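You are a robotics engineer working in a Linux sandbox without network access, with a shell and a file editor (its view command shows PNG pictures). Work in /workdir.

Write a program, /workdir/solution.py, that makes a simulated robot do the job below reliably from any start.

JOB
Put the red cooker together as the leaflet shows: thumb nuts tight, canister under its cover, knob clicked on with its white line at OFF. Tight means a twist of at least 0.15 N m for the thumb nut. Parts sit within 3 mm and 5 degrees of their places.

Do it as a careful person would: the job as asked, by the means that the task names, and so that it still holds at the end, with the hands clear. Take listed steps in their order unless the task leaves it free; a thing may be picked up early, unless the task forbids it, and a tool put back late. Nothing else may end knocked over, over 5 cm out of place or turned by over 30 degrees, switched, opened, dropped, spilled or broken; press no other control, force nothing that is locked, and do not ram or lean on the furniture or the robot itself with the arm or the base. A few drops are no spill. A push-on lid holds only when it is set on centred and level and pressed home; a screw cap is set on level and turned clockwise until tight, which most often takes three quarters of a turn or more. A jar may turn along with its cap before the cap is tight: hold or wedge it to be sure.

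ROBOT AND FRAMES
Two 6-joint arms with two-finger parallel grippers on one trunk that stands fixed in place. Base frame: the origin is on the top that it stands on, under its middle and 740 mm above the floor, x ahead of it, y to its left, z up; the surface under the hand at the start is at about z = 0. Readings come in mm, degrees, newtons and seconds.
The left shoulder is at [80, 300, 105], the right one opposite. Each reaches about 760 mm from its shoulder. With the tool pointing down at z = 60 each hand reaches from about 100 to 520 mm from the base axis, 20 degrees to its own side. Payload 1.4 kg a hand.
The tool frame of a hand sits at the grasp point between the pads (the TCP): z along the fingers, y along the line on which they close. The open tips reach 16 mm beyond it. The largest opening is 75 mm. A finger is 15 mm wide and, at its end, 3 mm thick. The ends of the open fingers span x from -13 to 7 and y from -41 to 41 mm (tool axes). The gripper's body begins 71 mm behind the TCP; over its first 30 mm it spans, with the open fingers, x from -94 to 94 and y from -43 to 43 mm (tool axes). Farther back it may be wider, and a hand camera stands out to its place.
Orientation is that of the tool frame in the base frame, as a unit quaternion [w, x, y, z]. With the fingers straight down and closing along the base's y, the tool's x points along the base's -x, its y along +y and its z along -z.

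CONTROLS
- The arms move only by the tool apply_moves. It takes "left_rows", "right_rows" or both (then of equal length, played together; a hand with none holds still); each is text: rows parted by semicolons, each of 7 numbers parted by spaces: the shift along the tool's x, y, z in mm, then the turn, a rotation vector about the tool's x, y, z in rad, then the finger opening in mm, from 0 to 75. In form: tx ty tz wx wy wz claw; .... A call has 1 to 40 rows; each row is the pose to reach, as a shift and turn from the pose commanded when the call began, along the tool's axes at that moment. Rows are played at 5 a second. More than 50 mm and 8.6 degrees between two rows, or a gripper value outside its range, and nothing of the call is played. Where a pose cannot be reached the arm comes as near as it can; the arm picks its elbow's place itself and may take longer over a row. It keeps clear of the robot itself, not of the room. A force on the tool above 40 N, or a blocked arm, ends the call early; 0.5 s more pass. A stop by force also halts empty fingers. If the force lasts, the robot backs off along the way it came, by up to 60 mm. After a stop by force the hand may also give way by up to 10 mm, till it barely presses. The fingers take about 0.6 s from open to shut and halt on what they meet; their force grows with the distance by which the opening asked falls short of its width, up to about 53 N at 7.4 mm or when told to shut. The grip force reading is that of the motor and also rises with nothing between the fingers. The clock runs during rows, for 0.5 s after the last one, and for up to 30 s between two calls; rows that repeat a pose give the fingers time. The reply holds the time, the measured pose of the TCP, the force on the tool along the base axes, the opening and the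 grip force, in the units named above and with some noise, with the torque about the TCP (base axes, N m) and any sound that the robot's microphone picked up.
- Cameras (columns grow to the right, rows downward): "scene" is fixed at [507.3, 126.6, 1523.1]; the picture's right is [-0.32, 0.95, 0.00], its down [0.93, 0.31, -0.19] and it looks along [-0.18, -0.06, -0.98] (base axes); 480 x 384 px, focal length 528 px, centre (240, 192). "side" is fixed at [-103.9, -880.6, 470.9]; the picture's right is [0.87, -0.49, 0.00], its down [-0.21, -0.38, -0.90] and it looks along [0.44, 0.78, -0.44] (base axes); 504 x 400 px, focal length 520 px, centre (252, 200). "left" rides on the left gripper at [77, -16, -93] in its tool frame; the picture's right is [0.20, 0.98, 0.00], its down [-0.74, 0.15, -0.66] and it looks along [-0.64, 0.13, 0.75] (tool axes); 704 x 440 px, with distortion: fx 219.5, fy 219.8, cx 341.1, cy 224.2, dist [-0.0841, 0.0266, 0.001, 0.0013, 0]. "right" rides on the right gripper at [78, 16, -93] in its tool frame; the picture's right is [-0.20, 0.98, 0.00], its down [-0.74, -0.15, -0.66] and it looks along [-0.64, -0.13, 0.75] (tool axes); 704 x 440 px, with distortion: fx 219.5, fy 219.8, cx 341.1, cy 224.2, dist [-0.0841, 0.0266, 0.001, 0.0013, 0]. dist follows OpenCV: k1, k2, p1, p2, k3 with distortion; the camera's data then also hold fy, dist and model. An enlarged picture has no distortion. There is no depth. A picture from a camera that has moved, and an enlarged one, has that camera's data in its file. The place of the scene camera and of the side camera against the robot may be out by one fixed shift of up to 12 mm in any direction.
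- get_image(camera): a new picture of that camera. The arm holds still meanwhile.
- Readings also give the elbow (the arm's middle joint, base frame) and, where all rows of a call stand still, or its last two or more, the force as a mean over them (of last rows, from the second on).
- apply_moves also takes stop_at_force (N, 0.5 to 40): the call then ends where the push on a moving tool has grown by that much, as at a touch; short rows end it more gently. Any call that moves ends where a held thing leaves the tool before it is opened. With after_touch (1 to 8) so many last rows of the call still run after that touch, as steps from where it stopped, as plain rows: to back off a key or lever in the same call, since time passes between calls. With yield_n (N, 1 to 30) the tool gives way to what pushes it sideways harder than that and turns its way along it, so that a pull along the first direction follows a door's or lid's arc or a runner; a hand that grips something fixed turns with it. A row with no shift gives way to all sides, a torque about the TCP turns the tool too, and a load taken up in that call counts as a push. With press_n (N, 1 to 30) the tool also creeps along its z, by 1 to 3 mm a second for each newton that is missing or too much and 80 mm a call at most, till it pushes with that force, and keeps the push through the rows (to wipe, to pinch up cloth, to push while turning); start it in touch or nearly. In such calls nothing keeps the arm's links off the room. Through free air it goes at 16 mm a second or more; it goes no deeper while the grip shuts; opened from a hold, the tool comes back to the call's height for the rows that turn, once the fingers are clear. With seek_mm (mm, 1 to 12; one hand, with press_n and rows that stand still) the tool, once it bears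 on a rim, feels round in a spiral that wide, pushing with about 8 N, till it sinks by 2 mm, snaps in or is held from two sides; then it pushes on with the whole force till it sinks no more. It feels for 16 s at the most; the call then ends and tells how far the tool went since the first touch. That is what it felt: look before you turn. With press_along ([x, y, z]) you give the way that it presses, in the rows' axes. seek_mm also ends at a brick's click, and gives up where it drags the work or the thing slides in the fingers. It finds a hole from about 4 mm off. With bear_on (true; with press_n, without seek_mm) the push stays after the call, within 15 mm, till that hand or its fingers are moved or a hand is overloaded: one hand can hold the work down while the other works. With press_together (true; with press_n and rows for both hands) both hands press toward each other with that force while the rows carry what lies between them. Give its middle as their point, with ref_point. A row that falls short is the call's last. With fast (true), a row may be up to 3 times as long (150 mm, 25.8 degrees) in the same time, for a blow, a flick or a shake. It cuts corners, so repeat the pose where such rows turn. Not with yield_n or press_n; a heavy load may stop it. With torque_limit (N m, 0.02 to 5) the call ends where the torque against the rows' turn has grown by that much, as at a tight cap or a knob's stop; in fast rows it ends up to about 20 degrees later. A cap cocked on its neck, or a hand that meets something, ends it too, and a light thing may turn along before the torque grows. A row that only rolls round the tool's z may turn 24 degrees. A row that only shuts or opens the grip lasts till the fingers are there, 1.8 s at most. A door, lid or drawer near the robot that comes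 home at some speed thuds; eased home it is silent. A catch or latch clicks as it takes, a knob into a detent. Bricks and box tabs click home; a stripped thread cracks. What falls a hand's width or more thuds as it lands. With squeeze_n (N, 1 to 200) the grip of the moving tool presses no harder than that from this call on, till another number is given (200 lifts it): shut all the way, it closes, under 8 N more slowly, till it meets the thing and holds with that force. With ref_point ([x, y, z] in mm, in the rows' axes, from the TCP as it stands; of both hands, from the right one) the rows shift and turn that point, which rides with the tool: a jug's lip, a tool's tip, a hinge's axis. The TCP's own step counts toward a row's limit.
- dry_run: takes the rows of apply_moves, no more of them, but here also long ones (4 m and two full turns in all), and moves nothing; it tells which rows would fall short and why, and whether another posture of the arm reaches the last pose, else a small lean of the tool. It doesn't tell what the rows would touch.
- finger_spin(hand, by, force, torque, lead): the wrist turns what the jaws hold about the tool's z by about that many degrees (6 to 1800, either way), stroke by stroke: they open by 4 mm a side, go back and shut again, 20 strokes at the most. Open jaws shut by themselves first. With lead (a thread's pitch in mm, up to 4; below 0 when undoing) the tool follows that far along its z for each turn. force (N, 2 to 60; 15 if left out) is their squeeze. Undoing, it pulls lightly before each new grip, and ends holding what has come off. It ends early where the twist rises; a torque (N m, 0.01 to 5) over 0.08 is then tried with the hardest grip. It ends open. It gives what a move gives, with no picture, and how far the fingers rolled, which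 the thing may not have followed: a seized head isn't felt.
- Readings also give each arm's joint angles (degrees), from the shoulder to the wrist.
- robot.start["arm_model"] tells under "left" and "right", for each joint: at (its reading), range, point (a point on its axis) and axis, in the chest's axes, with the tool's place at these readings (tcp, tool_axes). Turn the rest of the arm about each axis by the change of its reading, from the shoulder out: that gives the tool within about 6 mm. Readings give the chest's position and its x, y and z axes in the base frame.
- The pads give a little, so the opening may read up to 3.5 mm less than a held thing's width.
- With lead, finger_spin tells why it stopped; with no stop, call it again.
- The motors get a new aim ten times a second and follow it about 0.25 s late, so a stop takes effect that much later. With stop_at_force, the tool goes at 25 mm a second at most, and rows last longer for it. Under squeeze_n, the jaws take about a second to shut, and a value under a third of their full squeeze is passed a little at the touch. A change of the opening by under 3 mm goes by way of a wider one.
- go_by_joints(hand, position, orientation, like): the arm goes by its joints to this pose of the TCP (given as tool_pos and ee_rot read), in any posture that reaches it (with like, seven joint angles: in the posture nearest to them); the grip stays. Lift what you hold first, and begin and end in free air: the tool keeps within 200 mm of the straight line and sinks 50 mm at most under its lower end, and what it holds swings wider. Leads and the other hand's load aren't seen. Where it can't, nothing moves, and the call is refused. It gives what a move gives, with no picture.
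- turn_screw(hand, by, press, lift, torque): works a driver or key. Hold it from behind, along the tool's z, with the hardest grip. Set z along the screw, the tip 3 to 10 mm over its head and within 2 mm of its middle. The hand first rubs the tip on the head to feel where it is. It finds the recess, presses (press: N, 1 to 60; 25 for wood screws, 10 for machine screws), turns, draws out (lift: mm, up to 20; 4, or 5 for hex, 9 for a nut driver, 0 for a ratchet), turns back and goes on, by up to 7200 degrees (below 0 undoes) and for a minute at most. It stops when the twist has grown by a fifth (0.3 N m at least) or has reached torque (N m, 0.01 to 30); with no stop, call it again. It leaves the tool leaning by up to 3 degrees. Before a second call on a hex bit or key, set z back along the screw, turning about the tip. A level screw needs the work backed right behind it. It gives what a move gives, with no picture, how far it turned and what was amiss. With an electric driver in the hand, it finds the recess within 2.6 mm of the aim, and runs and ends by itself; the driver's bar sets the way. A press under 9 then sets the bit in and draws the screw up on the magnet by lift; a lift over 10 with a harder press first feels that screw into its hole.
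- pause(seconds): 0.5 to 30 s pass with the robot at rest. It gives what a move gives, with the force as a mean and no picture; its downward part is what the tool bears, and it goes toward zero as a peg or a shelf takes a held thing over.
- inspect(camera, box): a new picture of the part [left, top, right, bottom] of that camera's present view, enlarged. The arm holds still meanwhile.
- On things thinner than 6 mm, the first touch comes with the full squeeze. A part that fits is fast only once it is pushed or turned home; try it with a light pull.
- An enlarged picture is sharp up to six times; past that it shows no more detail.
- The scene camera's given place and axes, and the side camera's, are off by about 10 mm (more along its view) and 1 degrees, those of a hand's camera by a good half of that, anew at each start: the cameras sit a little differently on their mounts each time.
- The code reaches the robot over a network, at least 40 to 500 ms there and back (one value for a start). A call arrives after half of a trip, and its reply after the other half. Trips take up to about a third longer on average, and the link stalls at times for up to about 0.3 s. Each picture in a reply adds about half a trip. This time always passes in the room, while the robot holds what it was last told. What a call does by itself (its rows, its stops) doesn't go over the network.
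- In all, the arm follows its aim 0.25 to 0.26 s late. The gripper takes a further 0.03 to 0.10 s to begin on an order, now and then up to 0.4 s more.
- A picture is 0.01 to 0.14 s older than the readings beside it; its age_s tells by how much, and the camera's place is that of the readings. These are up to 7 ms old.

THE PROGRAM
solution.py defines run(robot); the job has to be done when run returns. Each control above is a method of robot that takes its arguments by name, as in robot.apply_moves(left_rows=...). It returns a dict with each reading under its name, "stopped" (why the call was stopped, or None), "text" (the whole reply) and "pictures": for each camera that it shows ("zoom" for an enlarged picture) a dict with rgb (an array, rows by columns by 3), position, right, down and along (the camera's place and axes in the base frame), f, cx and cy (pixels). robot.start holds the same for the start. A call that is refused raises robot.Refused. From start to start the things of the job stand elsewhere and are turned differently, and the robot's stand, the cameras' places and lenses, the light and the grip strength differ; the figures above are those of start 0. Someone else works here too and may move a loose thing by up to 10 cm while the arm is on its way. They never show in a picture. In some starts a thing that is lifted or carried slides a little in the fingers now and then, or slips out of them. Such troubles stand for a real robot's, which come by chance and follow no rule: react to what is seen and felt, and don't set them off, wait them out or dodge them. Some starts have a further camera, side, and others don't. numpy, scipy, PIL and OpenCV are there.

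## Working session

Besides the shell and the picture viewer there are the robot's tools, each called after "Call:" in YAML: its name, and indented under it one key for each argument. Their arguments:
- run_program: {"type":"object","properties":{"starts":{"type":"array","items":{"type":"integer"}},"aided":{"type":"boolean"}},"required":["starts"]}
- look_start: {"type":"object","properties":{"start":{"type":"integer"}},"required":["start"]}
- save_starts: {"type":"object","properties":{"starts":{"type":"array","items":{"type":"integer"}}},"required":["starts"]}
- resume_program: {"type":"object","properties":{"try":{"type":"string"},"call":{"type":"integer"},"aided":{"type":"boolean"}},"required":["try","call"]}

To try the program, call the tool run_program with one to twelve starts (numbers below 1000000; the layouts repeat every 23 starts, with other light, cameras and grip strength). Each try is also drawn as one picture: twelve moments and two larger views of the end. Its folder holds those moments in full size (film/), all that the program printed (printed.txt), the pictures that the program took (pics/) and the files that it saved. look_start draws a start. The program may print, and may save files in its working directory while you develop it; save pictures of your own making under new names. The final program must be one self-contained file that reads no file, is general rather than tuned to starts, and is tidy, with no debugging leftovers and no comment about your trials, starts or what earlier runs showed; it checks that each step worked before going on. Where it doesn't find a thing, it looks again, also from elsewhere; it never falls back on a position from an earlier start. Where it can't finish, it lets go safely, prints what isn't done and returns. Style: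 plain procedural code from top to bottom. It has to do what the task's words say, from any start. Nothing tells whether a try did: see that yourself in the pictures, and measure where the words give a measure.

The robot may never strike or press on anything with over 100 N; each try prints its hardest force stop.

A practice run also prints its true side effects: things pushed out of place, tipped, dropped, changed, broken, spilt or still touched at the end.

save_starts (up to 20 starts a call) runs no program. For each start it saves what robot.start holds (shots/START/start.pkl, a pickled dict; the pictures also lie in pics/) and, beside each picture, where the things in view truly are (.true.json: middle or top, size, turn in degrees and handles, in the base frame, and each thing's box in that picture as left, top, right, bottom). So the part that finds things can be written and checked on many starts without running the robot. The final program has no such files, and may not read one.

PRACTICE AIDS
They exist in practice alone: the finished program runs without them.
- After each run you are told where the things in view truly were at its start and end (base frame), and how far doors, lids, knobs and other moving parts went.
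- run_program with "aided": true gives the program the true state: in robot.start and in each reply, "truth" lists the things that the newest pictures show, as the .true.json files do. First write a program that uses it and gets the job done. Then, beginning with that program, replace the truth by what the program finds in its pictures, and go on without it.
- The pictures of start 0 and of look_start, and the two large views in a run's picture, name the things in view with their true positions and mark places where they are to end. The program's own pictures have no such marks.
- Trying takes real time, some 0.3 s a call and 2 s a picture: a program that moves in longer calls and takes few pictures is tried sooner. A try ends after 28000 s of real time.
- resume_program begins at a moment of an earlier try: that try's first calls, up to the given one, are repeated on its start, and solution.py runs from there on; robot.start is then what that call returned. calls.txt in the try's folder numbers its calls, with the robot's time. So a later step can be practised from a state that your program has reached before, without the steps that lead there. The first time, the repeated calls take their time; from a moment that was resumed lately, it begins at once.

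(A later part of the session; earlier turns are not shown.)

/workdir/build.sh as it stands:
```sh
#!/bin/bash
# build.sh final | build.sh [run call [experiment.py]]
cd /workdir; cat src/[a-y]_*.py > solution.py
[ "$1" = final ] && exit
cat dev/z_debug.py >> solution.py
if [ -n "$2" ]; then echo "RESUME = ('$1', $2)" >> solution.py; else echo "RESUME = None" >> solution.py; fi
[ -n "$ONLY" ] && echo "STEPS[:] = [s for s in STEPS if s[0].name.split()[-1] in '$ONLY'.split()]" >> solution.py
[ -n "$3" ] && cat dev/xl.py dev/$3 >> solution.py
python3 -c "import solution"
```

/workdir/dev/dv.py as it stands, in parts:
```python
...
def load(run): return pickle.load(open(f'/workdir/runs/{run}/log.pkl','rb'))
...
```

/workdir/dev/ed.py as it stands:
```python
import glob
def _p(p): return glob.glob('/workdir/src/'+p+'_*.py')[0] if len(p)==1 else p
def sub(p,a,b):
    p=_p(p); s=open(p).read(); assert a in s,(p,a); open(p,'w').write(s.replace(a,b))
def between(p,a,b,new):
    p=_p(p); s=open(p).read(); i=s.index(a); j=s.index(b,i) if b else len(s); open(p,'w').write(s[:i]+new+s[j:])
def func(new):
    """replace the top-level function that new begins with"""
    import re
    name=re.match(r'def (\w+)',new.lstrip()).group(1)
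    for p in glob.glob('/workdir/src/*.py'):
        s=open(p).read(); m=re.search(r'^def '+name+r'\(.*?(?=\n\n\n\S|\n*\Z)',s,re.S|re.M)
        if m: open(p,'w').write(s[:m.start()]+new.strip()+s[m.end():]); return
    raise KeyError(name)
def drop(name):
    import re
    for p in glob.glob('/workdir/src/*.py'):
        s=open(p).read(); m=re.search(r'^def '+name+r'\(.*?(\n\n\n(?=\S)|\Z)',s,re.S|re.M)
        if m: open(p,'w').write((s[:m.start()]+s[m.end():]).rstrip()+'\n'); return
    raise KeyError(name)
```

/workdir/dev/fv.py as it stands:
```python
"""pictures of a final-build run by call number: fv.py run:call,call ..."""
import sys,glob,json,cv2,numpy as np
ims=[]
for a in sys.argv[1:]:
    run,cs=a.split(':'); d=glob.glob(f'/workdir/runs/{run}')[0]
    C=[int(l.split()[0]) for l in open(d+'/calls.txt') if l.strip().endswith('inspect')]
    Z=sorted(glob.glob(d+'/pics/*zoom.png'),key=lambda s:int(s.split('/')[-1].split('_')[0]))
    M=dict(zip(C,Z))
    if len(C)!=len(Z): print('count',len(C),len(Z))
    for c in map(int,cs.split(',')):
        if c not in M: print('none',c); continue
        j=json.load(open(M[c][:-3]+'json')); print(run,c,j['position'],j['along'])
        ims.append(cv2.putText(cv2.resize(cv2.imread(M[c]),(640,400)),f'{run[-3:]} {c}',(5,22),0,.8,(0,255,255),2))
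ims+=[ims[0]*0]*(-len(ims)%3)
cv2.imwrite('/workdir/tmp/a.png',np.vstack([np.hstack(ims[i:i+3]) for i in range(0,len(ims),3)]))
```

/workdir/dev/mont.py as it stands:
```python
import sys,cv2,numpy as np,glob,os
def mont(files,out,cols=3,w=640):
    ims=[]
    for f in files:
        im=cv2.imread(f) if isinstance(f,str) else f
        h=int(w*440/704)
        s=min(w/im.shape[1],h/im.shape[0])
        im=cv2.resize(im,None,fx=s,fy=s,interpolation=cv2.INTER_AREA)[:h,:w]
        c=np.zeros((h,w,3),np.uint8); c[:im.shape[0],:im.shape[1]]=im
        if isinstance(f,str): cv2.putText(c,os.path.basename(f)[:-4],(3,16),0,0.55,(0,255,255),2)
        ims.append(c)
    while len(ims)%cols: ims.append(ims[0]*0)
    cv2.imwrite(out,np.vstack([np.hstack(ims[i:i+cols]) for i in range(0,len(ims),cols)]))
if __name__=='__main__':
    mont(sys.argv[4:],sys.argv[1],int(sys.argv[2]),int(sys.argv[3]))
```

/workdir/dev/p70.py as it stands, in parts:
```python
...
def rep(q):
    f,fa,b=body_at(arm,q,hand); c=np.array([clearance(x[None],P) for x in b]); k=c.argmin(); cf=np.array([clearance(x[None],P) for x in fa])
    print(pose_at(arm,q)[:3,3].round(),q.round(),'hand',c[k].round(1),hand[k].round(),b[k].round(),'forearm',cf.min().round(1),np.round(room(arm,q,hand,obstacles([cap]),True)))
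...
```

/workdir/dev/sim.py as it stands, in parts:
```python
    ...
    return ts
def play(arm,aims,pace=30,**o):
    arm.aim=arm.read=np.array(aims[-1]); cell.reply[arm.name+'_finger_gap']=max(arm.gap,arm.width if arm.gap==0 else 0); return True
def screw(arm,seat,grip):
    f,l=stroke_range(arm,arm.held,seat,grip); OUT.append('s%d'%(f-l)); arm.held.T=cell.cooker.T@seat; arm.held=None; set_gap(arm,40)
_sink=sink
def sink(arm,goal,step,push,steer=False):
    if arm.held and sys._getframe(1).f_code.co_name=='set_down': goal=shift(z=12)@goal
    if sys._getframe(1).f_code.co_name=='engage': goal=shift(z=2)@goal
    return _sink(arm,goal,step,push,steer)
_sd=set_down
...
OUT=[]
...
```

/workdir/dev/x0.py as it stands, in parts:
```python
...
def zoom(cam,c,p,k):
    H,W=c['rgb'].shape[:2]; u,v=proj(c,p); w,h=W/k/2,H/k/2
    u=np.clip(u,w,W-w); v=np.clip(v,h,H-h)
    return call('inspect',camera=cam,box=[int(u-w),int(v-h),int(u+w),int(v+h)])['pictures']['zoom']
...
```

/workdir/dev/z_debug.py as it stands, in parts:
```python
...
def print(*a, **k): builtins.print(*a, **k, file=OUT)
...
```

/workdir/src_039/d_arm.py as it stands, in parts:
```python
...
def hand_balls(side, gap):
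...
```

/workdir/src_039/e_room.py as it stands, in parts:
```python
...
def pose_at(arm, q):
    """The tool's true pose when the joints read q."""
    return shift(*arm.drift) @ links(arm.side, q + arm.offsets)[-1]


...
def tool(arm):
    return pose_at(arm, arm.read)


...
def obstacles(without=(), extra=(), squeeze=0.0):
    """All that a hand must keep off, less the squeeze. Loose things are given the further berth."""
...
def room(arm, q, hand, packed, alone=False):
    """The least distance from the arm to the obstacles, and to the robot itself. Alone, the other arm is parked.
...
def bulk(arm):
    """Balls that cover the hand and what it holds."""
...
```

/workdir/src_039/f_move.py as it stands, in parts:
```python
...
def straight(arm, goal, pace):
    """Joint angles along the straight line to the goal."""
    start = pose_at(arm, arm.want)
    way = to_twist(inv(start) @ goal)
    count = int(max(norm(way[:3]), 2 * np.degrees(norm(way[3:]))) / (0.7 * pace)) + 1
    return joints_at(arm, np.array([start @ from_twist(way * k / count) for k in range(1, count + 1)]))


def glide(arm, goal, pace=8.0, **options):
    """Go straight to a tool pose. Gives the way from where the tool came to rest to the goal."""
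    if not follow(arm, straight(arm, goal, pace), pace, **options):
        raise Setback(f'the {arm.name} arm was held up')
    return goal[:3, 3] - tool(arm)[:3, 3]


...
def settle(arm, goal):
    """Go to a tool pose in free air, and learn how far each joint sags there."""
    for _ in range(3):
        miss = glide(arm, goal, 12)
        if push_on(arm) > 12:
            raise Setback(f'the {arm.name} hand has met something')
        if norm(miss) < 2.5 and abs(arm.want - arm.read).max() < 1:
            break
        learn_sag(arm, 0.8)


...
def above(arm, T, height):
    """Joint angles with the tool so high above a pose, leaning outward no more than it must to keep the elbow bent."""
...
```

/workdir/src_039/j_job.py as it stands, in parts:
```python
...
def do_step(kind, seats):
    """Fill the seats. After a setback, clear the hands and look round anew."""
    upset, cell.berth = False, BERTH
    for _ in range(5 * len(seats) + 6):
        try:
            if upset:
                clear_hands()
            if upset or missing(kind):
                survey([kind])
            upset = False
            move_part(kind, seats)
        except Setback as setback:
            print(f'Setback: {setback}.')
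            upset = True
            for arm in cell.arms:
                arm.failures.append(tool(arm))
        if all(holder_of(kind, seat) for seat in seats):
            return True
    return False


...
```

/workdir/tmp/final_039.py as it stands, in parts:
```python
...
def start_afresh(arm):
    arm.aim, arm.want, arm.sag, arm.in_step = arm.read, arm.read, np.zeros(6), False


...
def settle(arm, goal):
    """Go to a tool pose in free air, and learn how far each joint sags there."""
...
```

View /workdir/runs/042_start237/film.png

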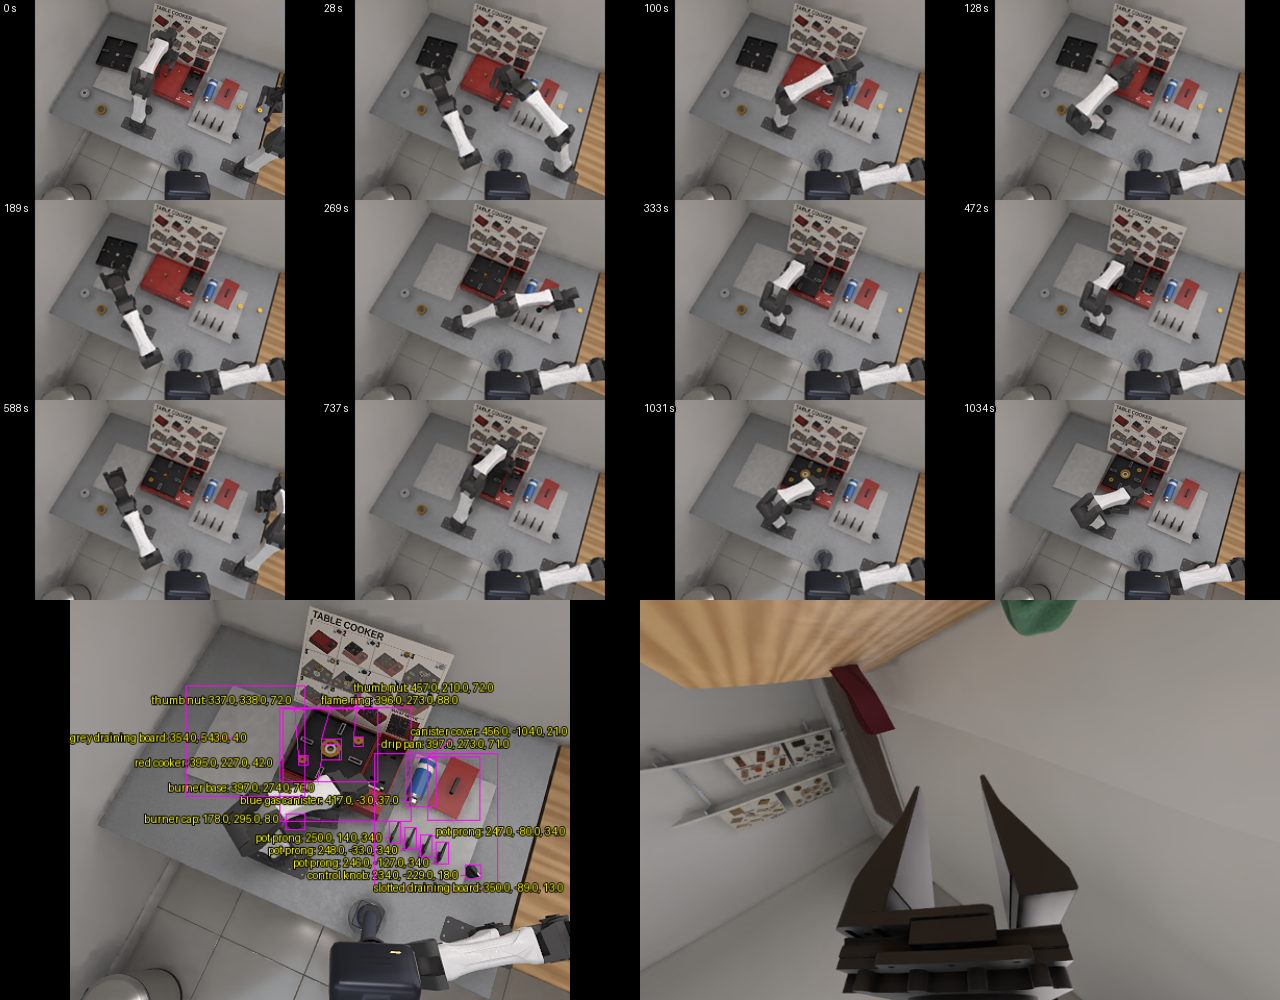

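```bash
cd /workdir/dev; cat > e3.py <<'E'
from ed import *
sub('f','''    """Go to a tool pose in free air, and learn how far each joint sags there."""
''','''    """Go to a tool pose in free air, from above if the direct way would graze something. Learn the joints' sag."""
    hand, packed = bulk(arm), obstacles()
    rooms = [room(arm, q, hand, packed)[0] for q in (arm.want, *straight(arm, goal, 8))]
    if min(rooms) < min(rooms[0], rooms[-1], 6) - 2:
        glide(arm, pose_at(arm, above(arm, goal, max((tool(arm) - goal)[2, 3], 0))), 12)
''')
E
python3 e3.py; python3 - <<'E'
s=open('sim.py').read()
s=s.replace('''def play(arm,aims,pace=30,**o):
''','''def play(arm,aims,pace=30,**o):
    if os.environ.get('GRAZE'):
        fr=sys._getframe(1); names=[]; plan=None
        while fr and fr.f_code.co_name!='do_step': names.append(fr.f_code.co_name); plan=fr.f_locals.get('plan',plan); fr=fr.f_back
        P=obstacles([plan.thing] if plan is not None and hasattr(plan,'thing') else []); hand=hand_balls(arm.side,max(arm.gap,arm.width if arm.gap==0 else 0))
        qs=np.concatenate([np.linspace(a,b,int(abs(b-a).max()/3)+2)[1:] for a,b in zip([arm.read]+list(aims),aims)])
        c=min(room(arm,q,hand,P)[0] for q in qs)
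        if c<-1.6: OUT.append('<<graze %.0f %s>>'%(c,'/'.join(names[1:4])))
''')
open('sim.py','w').write(s)
E
GRAZE=1 nohup python3 sim.py 3 7 19 20 1 3 5 9 11 13 15 21 > ../tmp/s0.txt 2>&1 &
sed -n 712,736p ../runs/039_start231/calls.txt | tr '\n' ';'; echo; awk '$1>=478 && $1<=625' ../runs/039_start267/calls.txt | awk '{printf "%s%s ", $1, substr($4,1,1)}'; python3 - <<'E'
import glob,json
d='/workdir/runs/039_start267'
C=[int(l.split()[0]) for l in open(d+'/calls.txt') if l.strip().endswith('inspect')]
Z=dict(zip(C,sorted(glob.glob(d+'/pics/*zoom.png'),key=lambda s:int(s.split('/')[-1].split('_')[0]))))
print()
for c in C:
    j=json.load(open(Z[c][:-3]+'json'))
    if c>490 and j['position'][2]<700: print(c,j['position'],end='; ')
E
```

```text
712 1762.4 s apply_moves;713 1763.8 s apply_moves;714 1765.2 s apply_moves;715 1766.7 s apply_moves;716 1768.5 s apply_moves;717 1771.3 s apply_moves;718 1790.6 s apply_moves;719 1796.3 s apply_moves;720 1796.6 s inspect;721 1800.4 s apply_moves;722 1801.6 s apply_moves;723 1801.9 s inspect;724 1804.0 s apply_moves;725 1805.2 s apply_moves;726 1806.4 s apply_moves;727 1808.3 s apply_moves;728 1810.9 s apply_moves;729 1811.3 s inspect;730 1818.3 s apply_moves;731 1820.2 s pause;732 1821.8 s apply_moves;733 1824.7 s apply_moves;734 1832.3 s apply_moves;735 1833.3 s go_by_joints;736 1833.7 s inspect;
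478a 479a 480a 481a 482a 483a 484a 485i 486i 487a 488a 489i 490i 491a 492a 493a 494i 495i 496p 497a 498a 499a 500i 501i 502i 503i 504a 505i 506p 507a 508a 509a 510a 511a 512i 513i 514i 515a 516i 517p 518a 519a 520a 521a 522a 523a 524i 525i 526i 527a 528i 529p 530a 531a 532a 533a 534a 535i 536i 537i 538a 539i 540p 541a 542a 543a 544a 545a 546a 547i 548i 549i 550i 551i 552a 553a 554i 555i 556a 557a 558a 559i 560i 561a 562a 563i 564i 565a 566a 567i 568a 569i 570a 571i 572a 573p 574i 575a 576p 577i 578a 579a 580i 581a 582i 583i 584a 585i 586i 587a 588a 589i 590p 591a 592a 593a 594a 595a 596i 597i 598i 599a 600i 601a 602i 603a 604a 605a 606a 607a 608i 609a 610p 611a 612a 613p 614a 615a 616p 617a 618a 619p 620a 621a 622g 623a 624a 625a 
494 [-60.0, 84.4, 124.5]; 495 [-60.0, 84.3, 124.5]; 505 [245.1, 73.0, 302.4]; 516 [286.9, 218.7, 349.1]; 528 [125.7, -108.1, 310.3]; 539 [310.4, 142.9, 274.0]; 567 [123.6, 349.9, 290.8]; 569 [154.7, 305.1, 296.8]; 571 [61.3, 214.4, 287.8]; 574 [330.9, 228.8, 334.8]; 577 [219.9, 92.1, 347.6]; 580 [94.2, -378.7, 291.2]; 582 [135.7, -278.7, 300.1]; 583 [135.7, -278.6, 300.1]; 585 [80.0, -230.7, 294.5]; 586 [80.0, -230.7, 294.5]; 589 [293.1, 143.1, 232.6]; 600 [64.7, 206.2, 196.1]; 602 [61.3, 208.3, 158.4]; 608 [59.8, 205.1, 148.9]; 640 [180.9, 344.7, 167.1]; 
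```

```bash
cd /workdir/dev; python3 fv.py 039_start267:494,495,505,516,528,539,549,567,586,589,600,602 039_start231:720,723,729 > /dev/null; awk '$1>=625' ../runs/039_start267/calls.txt | awk '{printf "%s%s ", $1, substr($4,1,1)}'; awk '$1>=598 && $1<=625' ../runs/039_start267/calls.txt | tr '\n' ';'
```

```text
625a 626a 627a 628a 629a 630a 631a 632a 633a 634a 635a 636i 637i 638i 639a 640i 641p 642a 643a 644a 645a 646a 598 1588.9 s inspect;599 1608.9 s apply_moves;600 1609.0 s inspect;601 1611.4 s apply_moves;602 1611.6 s inspect;603 1613.2 s apply_moves;604 1614.7 s apply_moves;605 1615.7 s apply_moves;606 1617.3 s apply_moves;607 1618.8 s apply_moves;608 1618.9 s inspect;609 1620.3 s apply_moves;610 1622.0 s pause;611 1622.8 s apply_moves;612 1624.5 s apply_moves;613 1626.1 s pause;614 1627.0 s apply_moves;615 1628.7 s apply_moves;616 1630.3 s pause;617 1631.2 s apply_moves;618 1632.8 s apply_moves;619 1634.5 s pause;620 1635.3 s apply_moves;621 1643.0 s apply_moves;622 1643.8 s go_by_joints;623 1645.2 s apply_moves;624 1646.5 s apply_moves;625 1647.7 s apply_moves;
```

View /workdir/tmp/a.png

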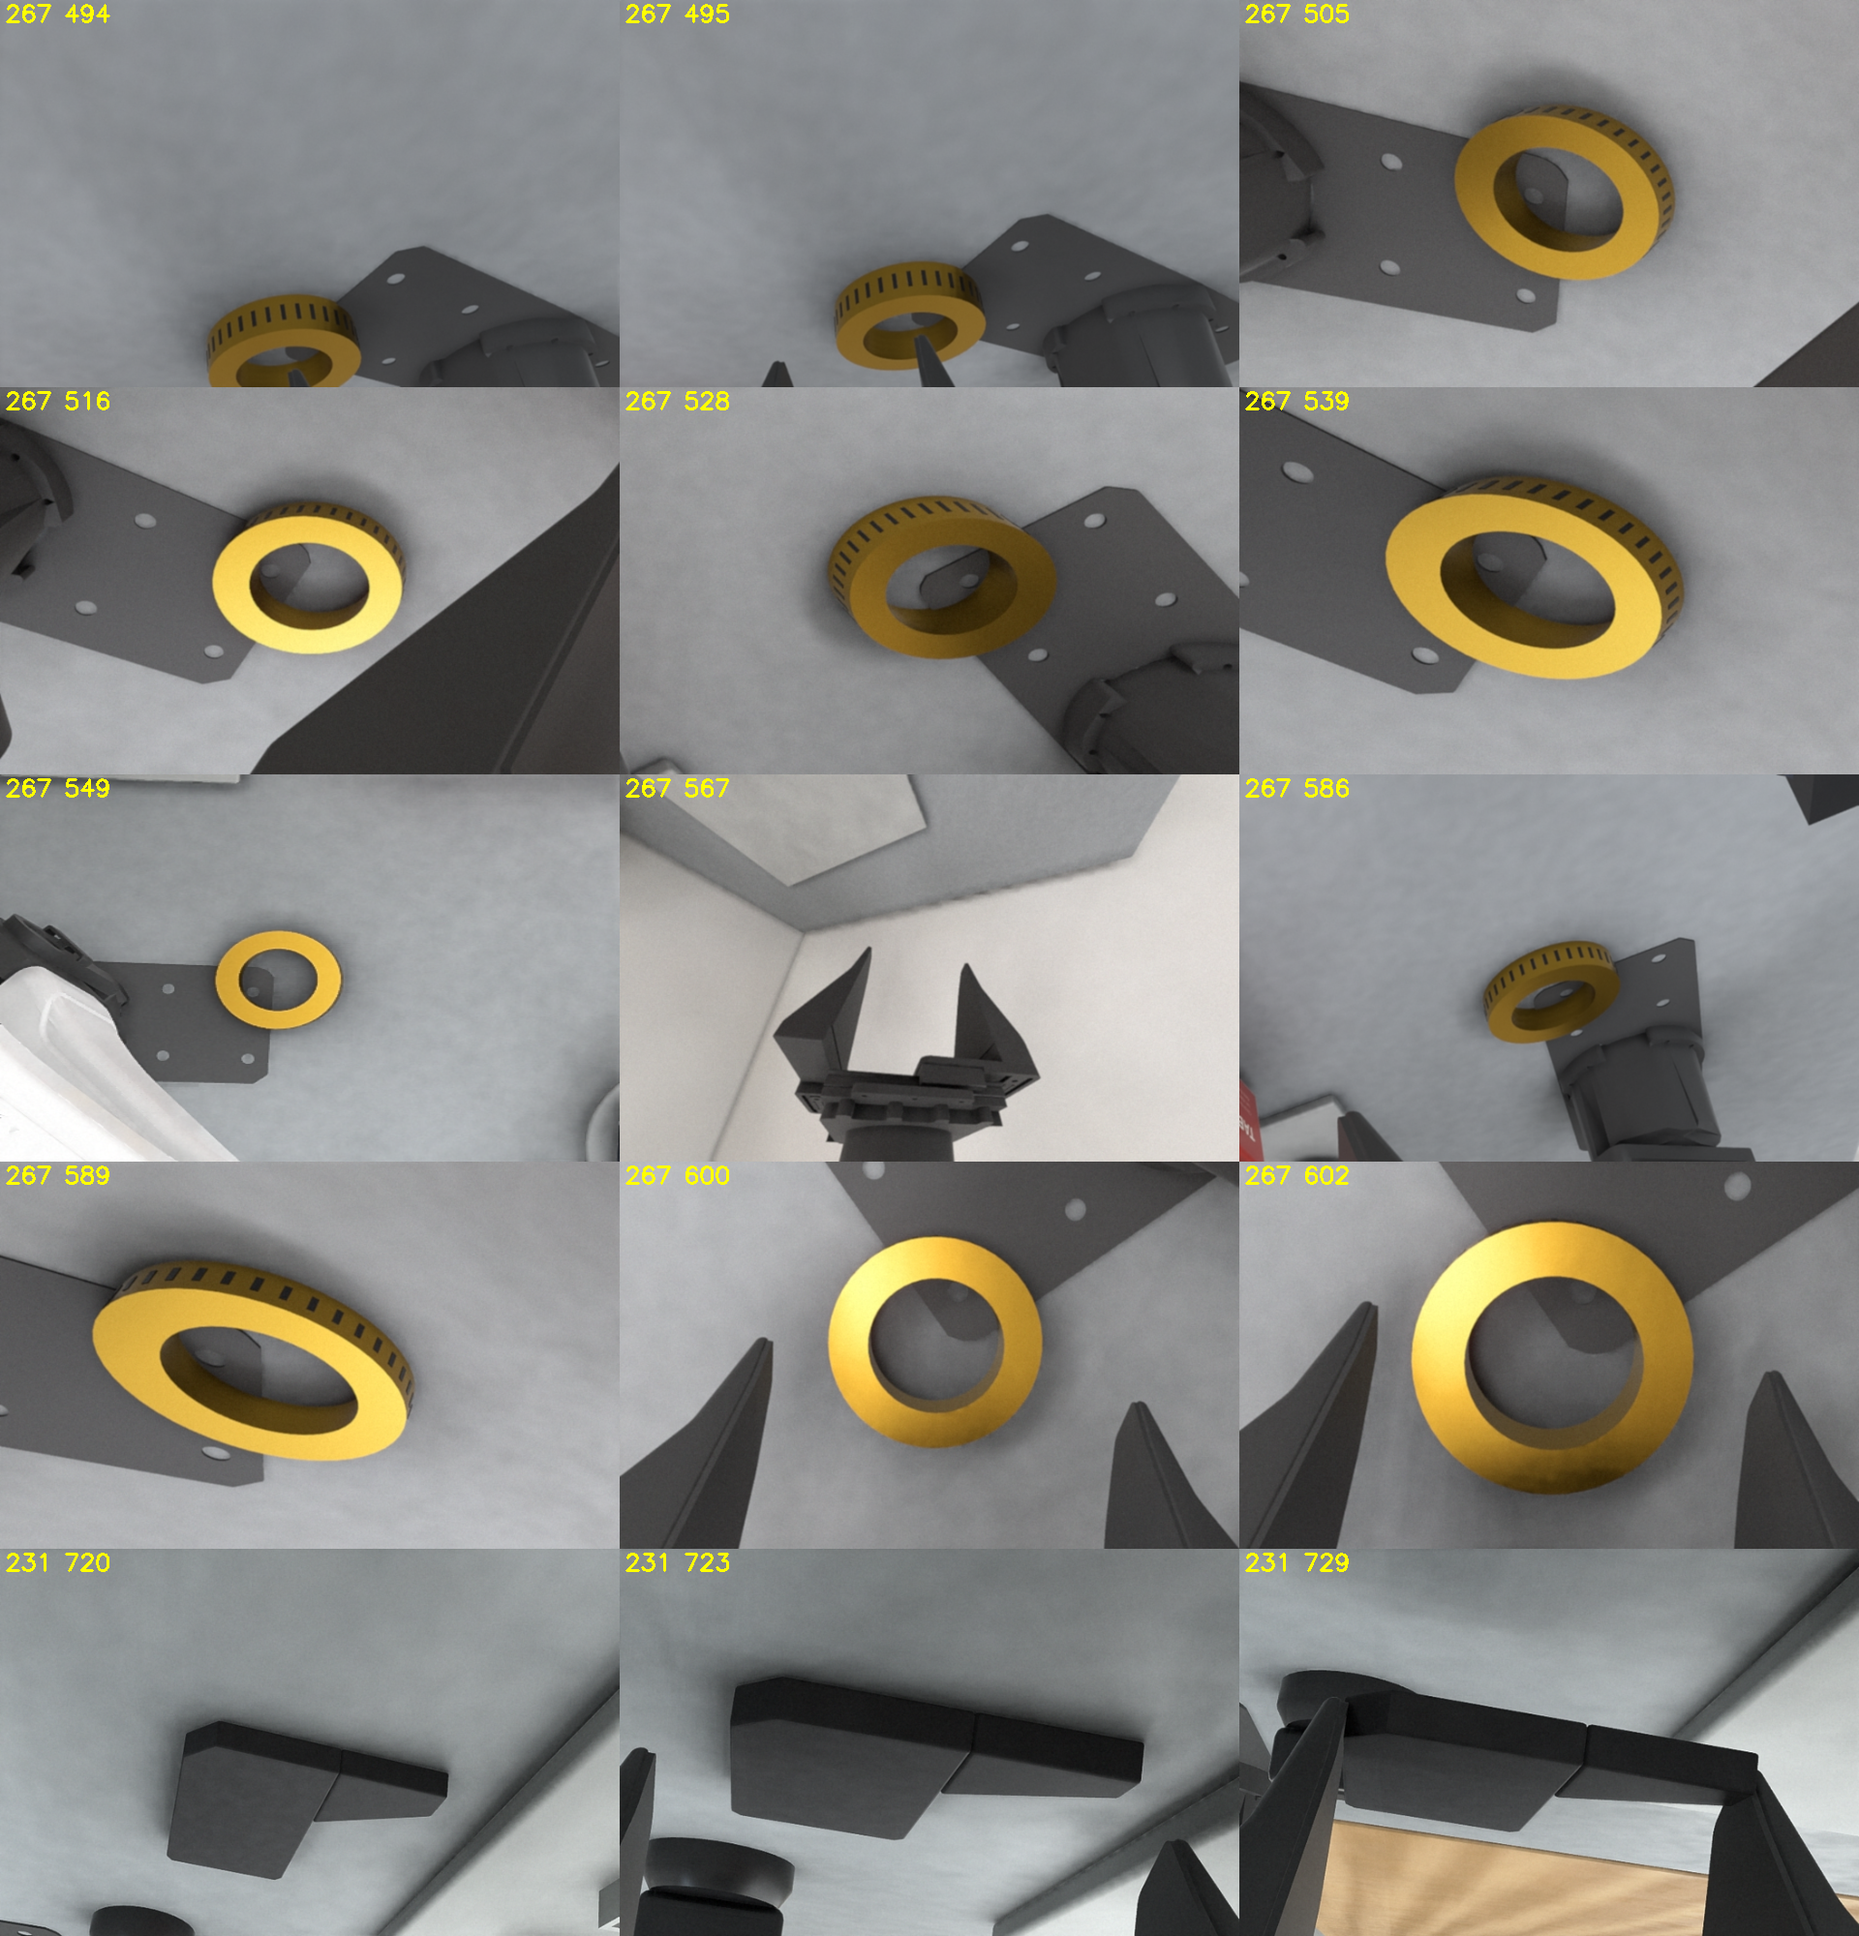

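```bash
cd /workdir/dev; python3 - <<'E'
from ed import *
sub('j','for _ in range(5 * len(seats) + 6):','for _ in range(5 * len(seats) + 15):')
E
GRAZE=1 timeout 330 python3 sim.py 4 7 0 4 6 8 10 16 18 22 > ../tmp/s1.txt 2>&1; cat ../tmp/s0.txt ../tmp/s1.txt
```

```text
7 39s pan:L1/0 nut:L3/35 s150 ~nut:R3/0 nut:L0/10 s150 base:L0/5 ring:L0/10 cap:L4/-25 pron:L6/10 pron:L1/5 pron:L1/15 pron:L3/0 ~knob:R2/5 knob:L0/5 cani:L2/10 cove:R2/35
19 34s pan:L1/5 nut:R3/35 s60 ~nut:R2/5 nut:L0/10 s150 base:L0/0 ring:L0/5 cap:L1/-10 pron:L1/20 pron:L3/15 pron:L3/10 pron:L3/35 pron:L2/30 knob:R2/5 cani:R3/15 cove:R1/20
20 32s pan:L1/0 nut:R2/35 s90 ~nut:R2/5 nut:L0/10 s150 base:L3/35 ring:L0/5 cap:L3/-5 pron:L3/15 pron:L2/20 pron:L2/30 pron:L4/0 knob:R1/10 cani:R3/15 cove:R1/15
1 43s pan:L1/10 ~nut:R2/10 nut:L0/10 s150 ~nut:R2/10 nut:L0/10 s150 base:L0/0 ring:L0/10 cap:L0/10 pron:L4/-5 pron:L1/15 pron:L4/15 pron:L1/10 pron:L1/5 ~knob:R4/-10 knob:L0/10 cani:L2/15 ~cove:R3/10 cove:L0/15
3 29s pan:L1/5 nut:R0/10 s150 nut:R1/25 s150 base:L0/10 ring:L0/5 cap:L0/5 pron:R1/10 pron:R1/5 pron:R1/15 pron:R2/25 ~knob:R3/5 knob:R0/10 cani:R5/15 cove:R2/25
5 35s pan:L1/20 nut:R0/10 s150 nut:R0/20 s120 base:L0/10 ring:L0/10 cap:L0/10 pron:R1/10 pron:R1/10 pron:R1/20 pron:R1/20 ~knob:R3/5 knob:R1/20 ~cani:R4/15 cani:L2/10 cove:R5/30
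9 31s pan:L1/5 nut:R0/20 s150 ~nut:R8/40 ~nut:R8/40 nut:R0/10 s150 base:L0/15 ring:R0/10 cap:R0/10 pron:R1/5 pron:R1/10 pron:R2/20 pron:R1/15 knob:R1/0 cani:R3/5 cove:R0/5
11 45s pan:L1/0 ~nut:R2/5 nut:L0/10 s150 ~nut:R2/5 nut:L0/10 s150 base:L0/10 ring:L0/5 cap:L0/0 pron:L3/15 pron:L2/25 pron:L3/30 pron:L3/5 knob:R1/10 cani:R5/15 cove:R2/25
13 41s pan:L1/5 nut:R2/35 s60 ~nut:R3/20 nut:L0/10 s150 base:L0/10 ring:L0/0 cap:L0/5 pron:L1/15 pron:L3/-5 pron:L2/25 pron:R4/35 pron:L3/5 knob:R4/-15 cani:R3/15 cove:R1/20
15 32s pan:L1/5 nut:R1/30 s75 nut:R2/35 s90 base:L0/10 ring:L0/0 cap:L0/10 pron:L1/20 pron:L3/15 pron:L2/30 pron:R2/30 pron:L3/10 knob:R3/-5 cani:R2/15 cove:R0/15
7 38s pan:L1/0 nut:L2/35 s150 ~nut:R2/5 nut:L0/10 s150 base:L0/5 ring:L0/10 cap:L4/-25 pron:L3/0 pron:L1/10 pron:L3/15 pron:L1/15 pron:L1/5 ~knob:R2/5 knob:L0/5 cani:L2/10 cove:R3/35
0 30s pan:L1/5 nut:R1/20 s90 nut:R1/25 s90 base:L0/5 ring:L0/10 cap:L1/10 pron:R1/20 pron:L3/10 pron:R1/20 pron:R1/20 pron:L3/20 pron:R1/20 ~knob:R3/5 knob:R0/5 cani:R2/5 cove:R0/10
4 48s pan:L1/5 ~nut:R2/5 nut:L0/10 s150 ~nut:R2/20 nut:L0/10 s150 base:L0/10 ring:L0/5 cap:L0/10 pron:L4/35 pron:L3/10 pron:L1/15 pron:L1/25 pron:L3/5 knob:R1/15 cani:R4/15 cove:R1/20
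6 30s pan:L1/5 nut:R0/20 s105 nut:R1/25 s90 base:L0/10 ring:L0/10 cap:L1/-10 pron:R1/20 pron:L3/10 pron:R2/15 pron:L3/20 pron:R1/20 pron:R1/20 ~knob:R2/5 knob:R0/5 cani:R2/5 cove:R0/10
8 36s pan:L1/5 nut:R0/10 s150 nut:R0/20 s135 base:L0/10 ring:L0/10 cap:L0/10 pron:R1/5 pron:R1/5 pron:R2/20 pron:R1/15 ~knob:R4/5 knob:R1/25 ~cani:R4/15 cani:L2/10 cove:R4/30
10 29s pan:L1/20 nut:R1/25 s90 nut:R3/35 s90 base:L0/10 ring:L0/-5 cap:L0/10 pron:L2/25 pron:L3/15 pron:L3/30 pron:R2/25 pron:L3/20 knob:R3/0 cani:R3/5 cove:R0/10
16 30s pan:L2/20 nut:R0/15 s150 nut:R0/20 s105 base:L0/10 ring:L0/0 cap:L2/-10 pron:R1/15 pron:L3/10 pron:R1/15 pron:R3/30 pron:R1/15 knob:R0/5 cani:R2/0 cove:R0/5
18 28s pan:L1/0 nut:L2/35 s150 ~nut:R2/15 nut:L0/10 s150 base:L0/10 ring:L3/5 cap:L1/-10 pron:L3/0 pron:L1/5 pron:L1/10 pron:L2/0 knob:R1/20 cani:L2/15 cove:L2/25
22 31s pan:L1/0 nut:R2/35 s60 ~nut:R2/10 nut:L0/10 s150 base:L0/0 ring:L0/10 cap:L1/-10 pron:L2/30 pron:L3/15 pron:L1/20 pron:R3/35 pron:L3/10 knob:R3/5 cani:R2/15 cove:R1/20
```

```bash
cd /workdir/dev; cat >> p70.py <<'E'
print('--- settle from the pose at 406')
import dv
def play(arm,aims,pace=30,**o):
    for x in aims: rep(x)
    arm.aim=arm.read=np.array(aims[-1]); return True
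vars(dv).update(play=play)
arm.read=q406; start_afresh(arm); settle(arm,pose_at(arm,near))
E
python3 p70.py | sed -n '/--- settle/,$p'; cd ..; diff <(cat src/[a-y]_*.py) tmp/final_039.py
```

```text
--- settle from the pose at 406
[216. 288.  81.] [ 28.  -4. 125.  76. 103. -40.] hand 7.1 [-95.  48. -56.  13.] [296. 201. 102.  13.] forearm 70.7 [ 7. 36.]
[209. 289.  81.] [ 29.  -6. 127.  76. 103. -39.] hand 7.0 [-95.  48. -56.  13.] [289. 201. 102.  13.] forearm 73.2 [ 7. 29.]
[201. 289.  81.] [ 29.  -7. 128.  77. 103. -39.] hand 6.9 [-95.  48. -56.  13.] [281. 202. 102.  13.] forearm 78.3 [ 7. 22.]
[194. 290.  81.] [ 30.  -9. 129.  77. 102. -38.] hand 6.8 [-95.  48. -56.  13.] [274. 202. 102.  13.] forearm 81.8 [ 7. 15.]
[186. 290.  81.] [ 31. -10. 130.  77. 102. -37.] hand 12.8 [-95.  48. -56.  13.] [266. 203. 102.  13.] forearm 81.4 [13.  7.]
[179. 291.  81.] [ 32. -12. 132.  78. 102. -36.] hand 20.3 [-95.  48. -56.  13.] [259. 203. 102.  13.] forearm 81.0 [20.  0.]
[179. 291.  74.] [ 32. -11. 133.  76. 102. -36.] hand 14.3 [-95.  48. -56.  13.] [259. 203.  94.  13.] forearm 73.3 [14. -0.]
[179. 291.  66.] [ 32. -10. 134.  74. 102. -36.] hand 14.3 [-95.  48. -56.  13.] [259. 203.  86.  13.] forearm 65.5 [14. -1.]
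[179. 291.  58.] [ 32. -10. 136.  72. 102. -36.] hand 13.2 [-95.  48. -56.  13.] [259. 203.  78.  13.] forearm 57.7 [13. -1.]
[179. 291.  50.] [ 32.  -9. 137.  70. 102. -36.] hand 7.7 [-95.  48. -56.  13.] [259. 203.  70.  13.] forearm 49.9 [ 8. -0.]
[179. 291.  43.] [ 32.  -8. 138.  68. 102. -36.] hand 2.7 [-95.  48. -56.  13.] [259. 203.  63.  13.] forearm 42.9 [3. 1.]
833,837c833
<     """Go to a tool pose in free air, from above if the direct way would graze something. Learn the joints' sag."""
<     hand, packed = bulk(arm), obstacles()
<     rooms = [room(arm, q, hand, packed)[0] for q in (arm.want, *straight(arm, goal, 8))]
<     if min(rooms) < min(rooms[0], rooms[-1], 6) - 2:
<         glide(arm, pose_at(arm, above(arm, goal, max((tool(arm) - goal)[2, 3], 0))), 12)
---
>     """Go to a tool pose in free air, and learn how far each joint sags there."""
2115c2111
<     for _ in range(5 * len(seats) + 15):
---
>     for _ in range(5 * len(seats) + 6):
```

```bash
cd /workdir; pkill -f "sim.py 3" ; ./build.sh final; python3 -c "import solution"; awk 'length>120' solution.py | head; cp solution.py tmp/final_043.py; rm -rf src_043; cp -r src src_043; wc -l solution.py
```

```text
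2186 solution.py
```

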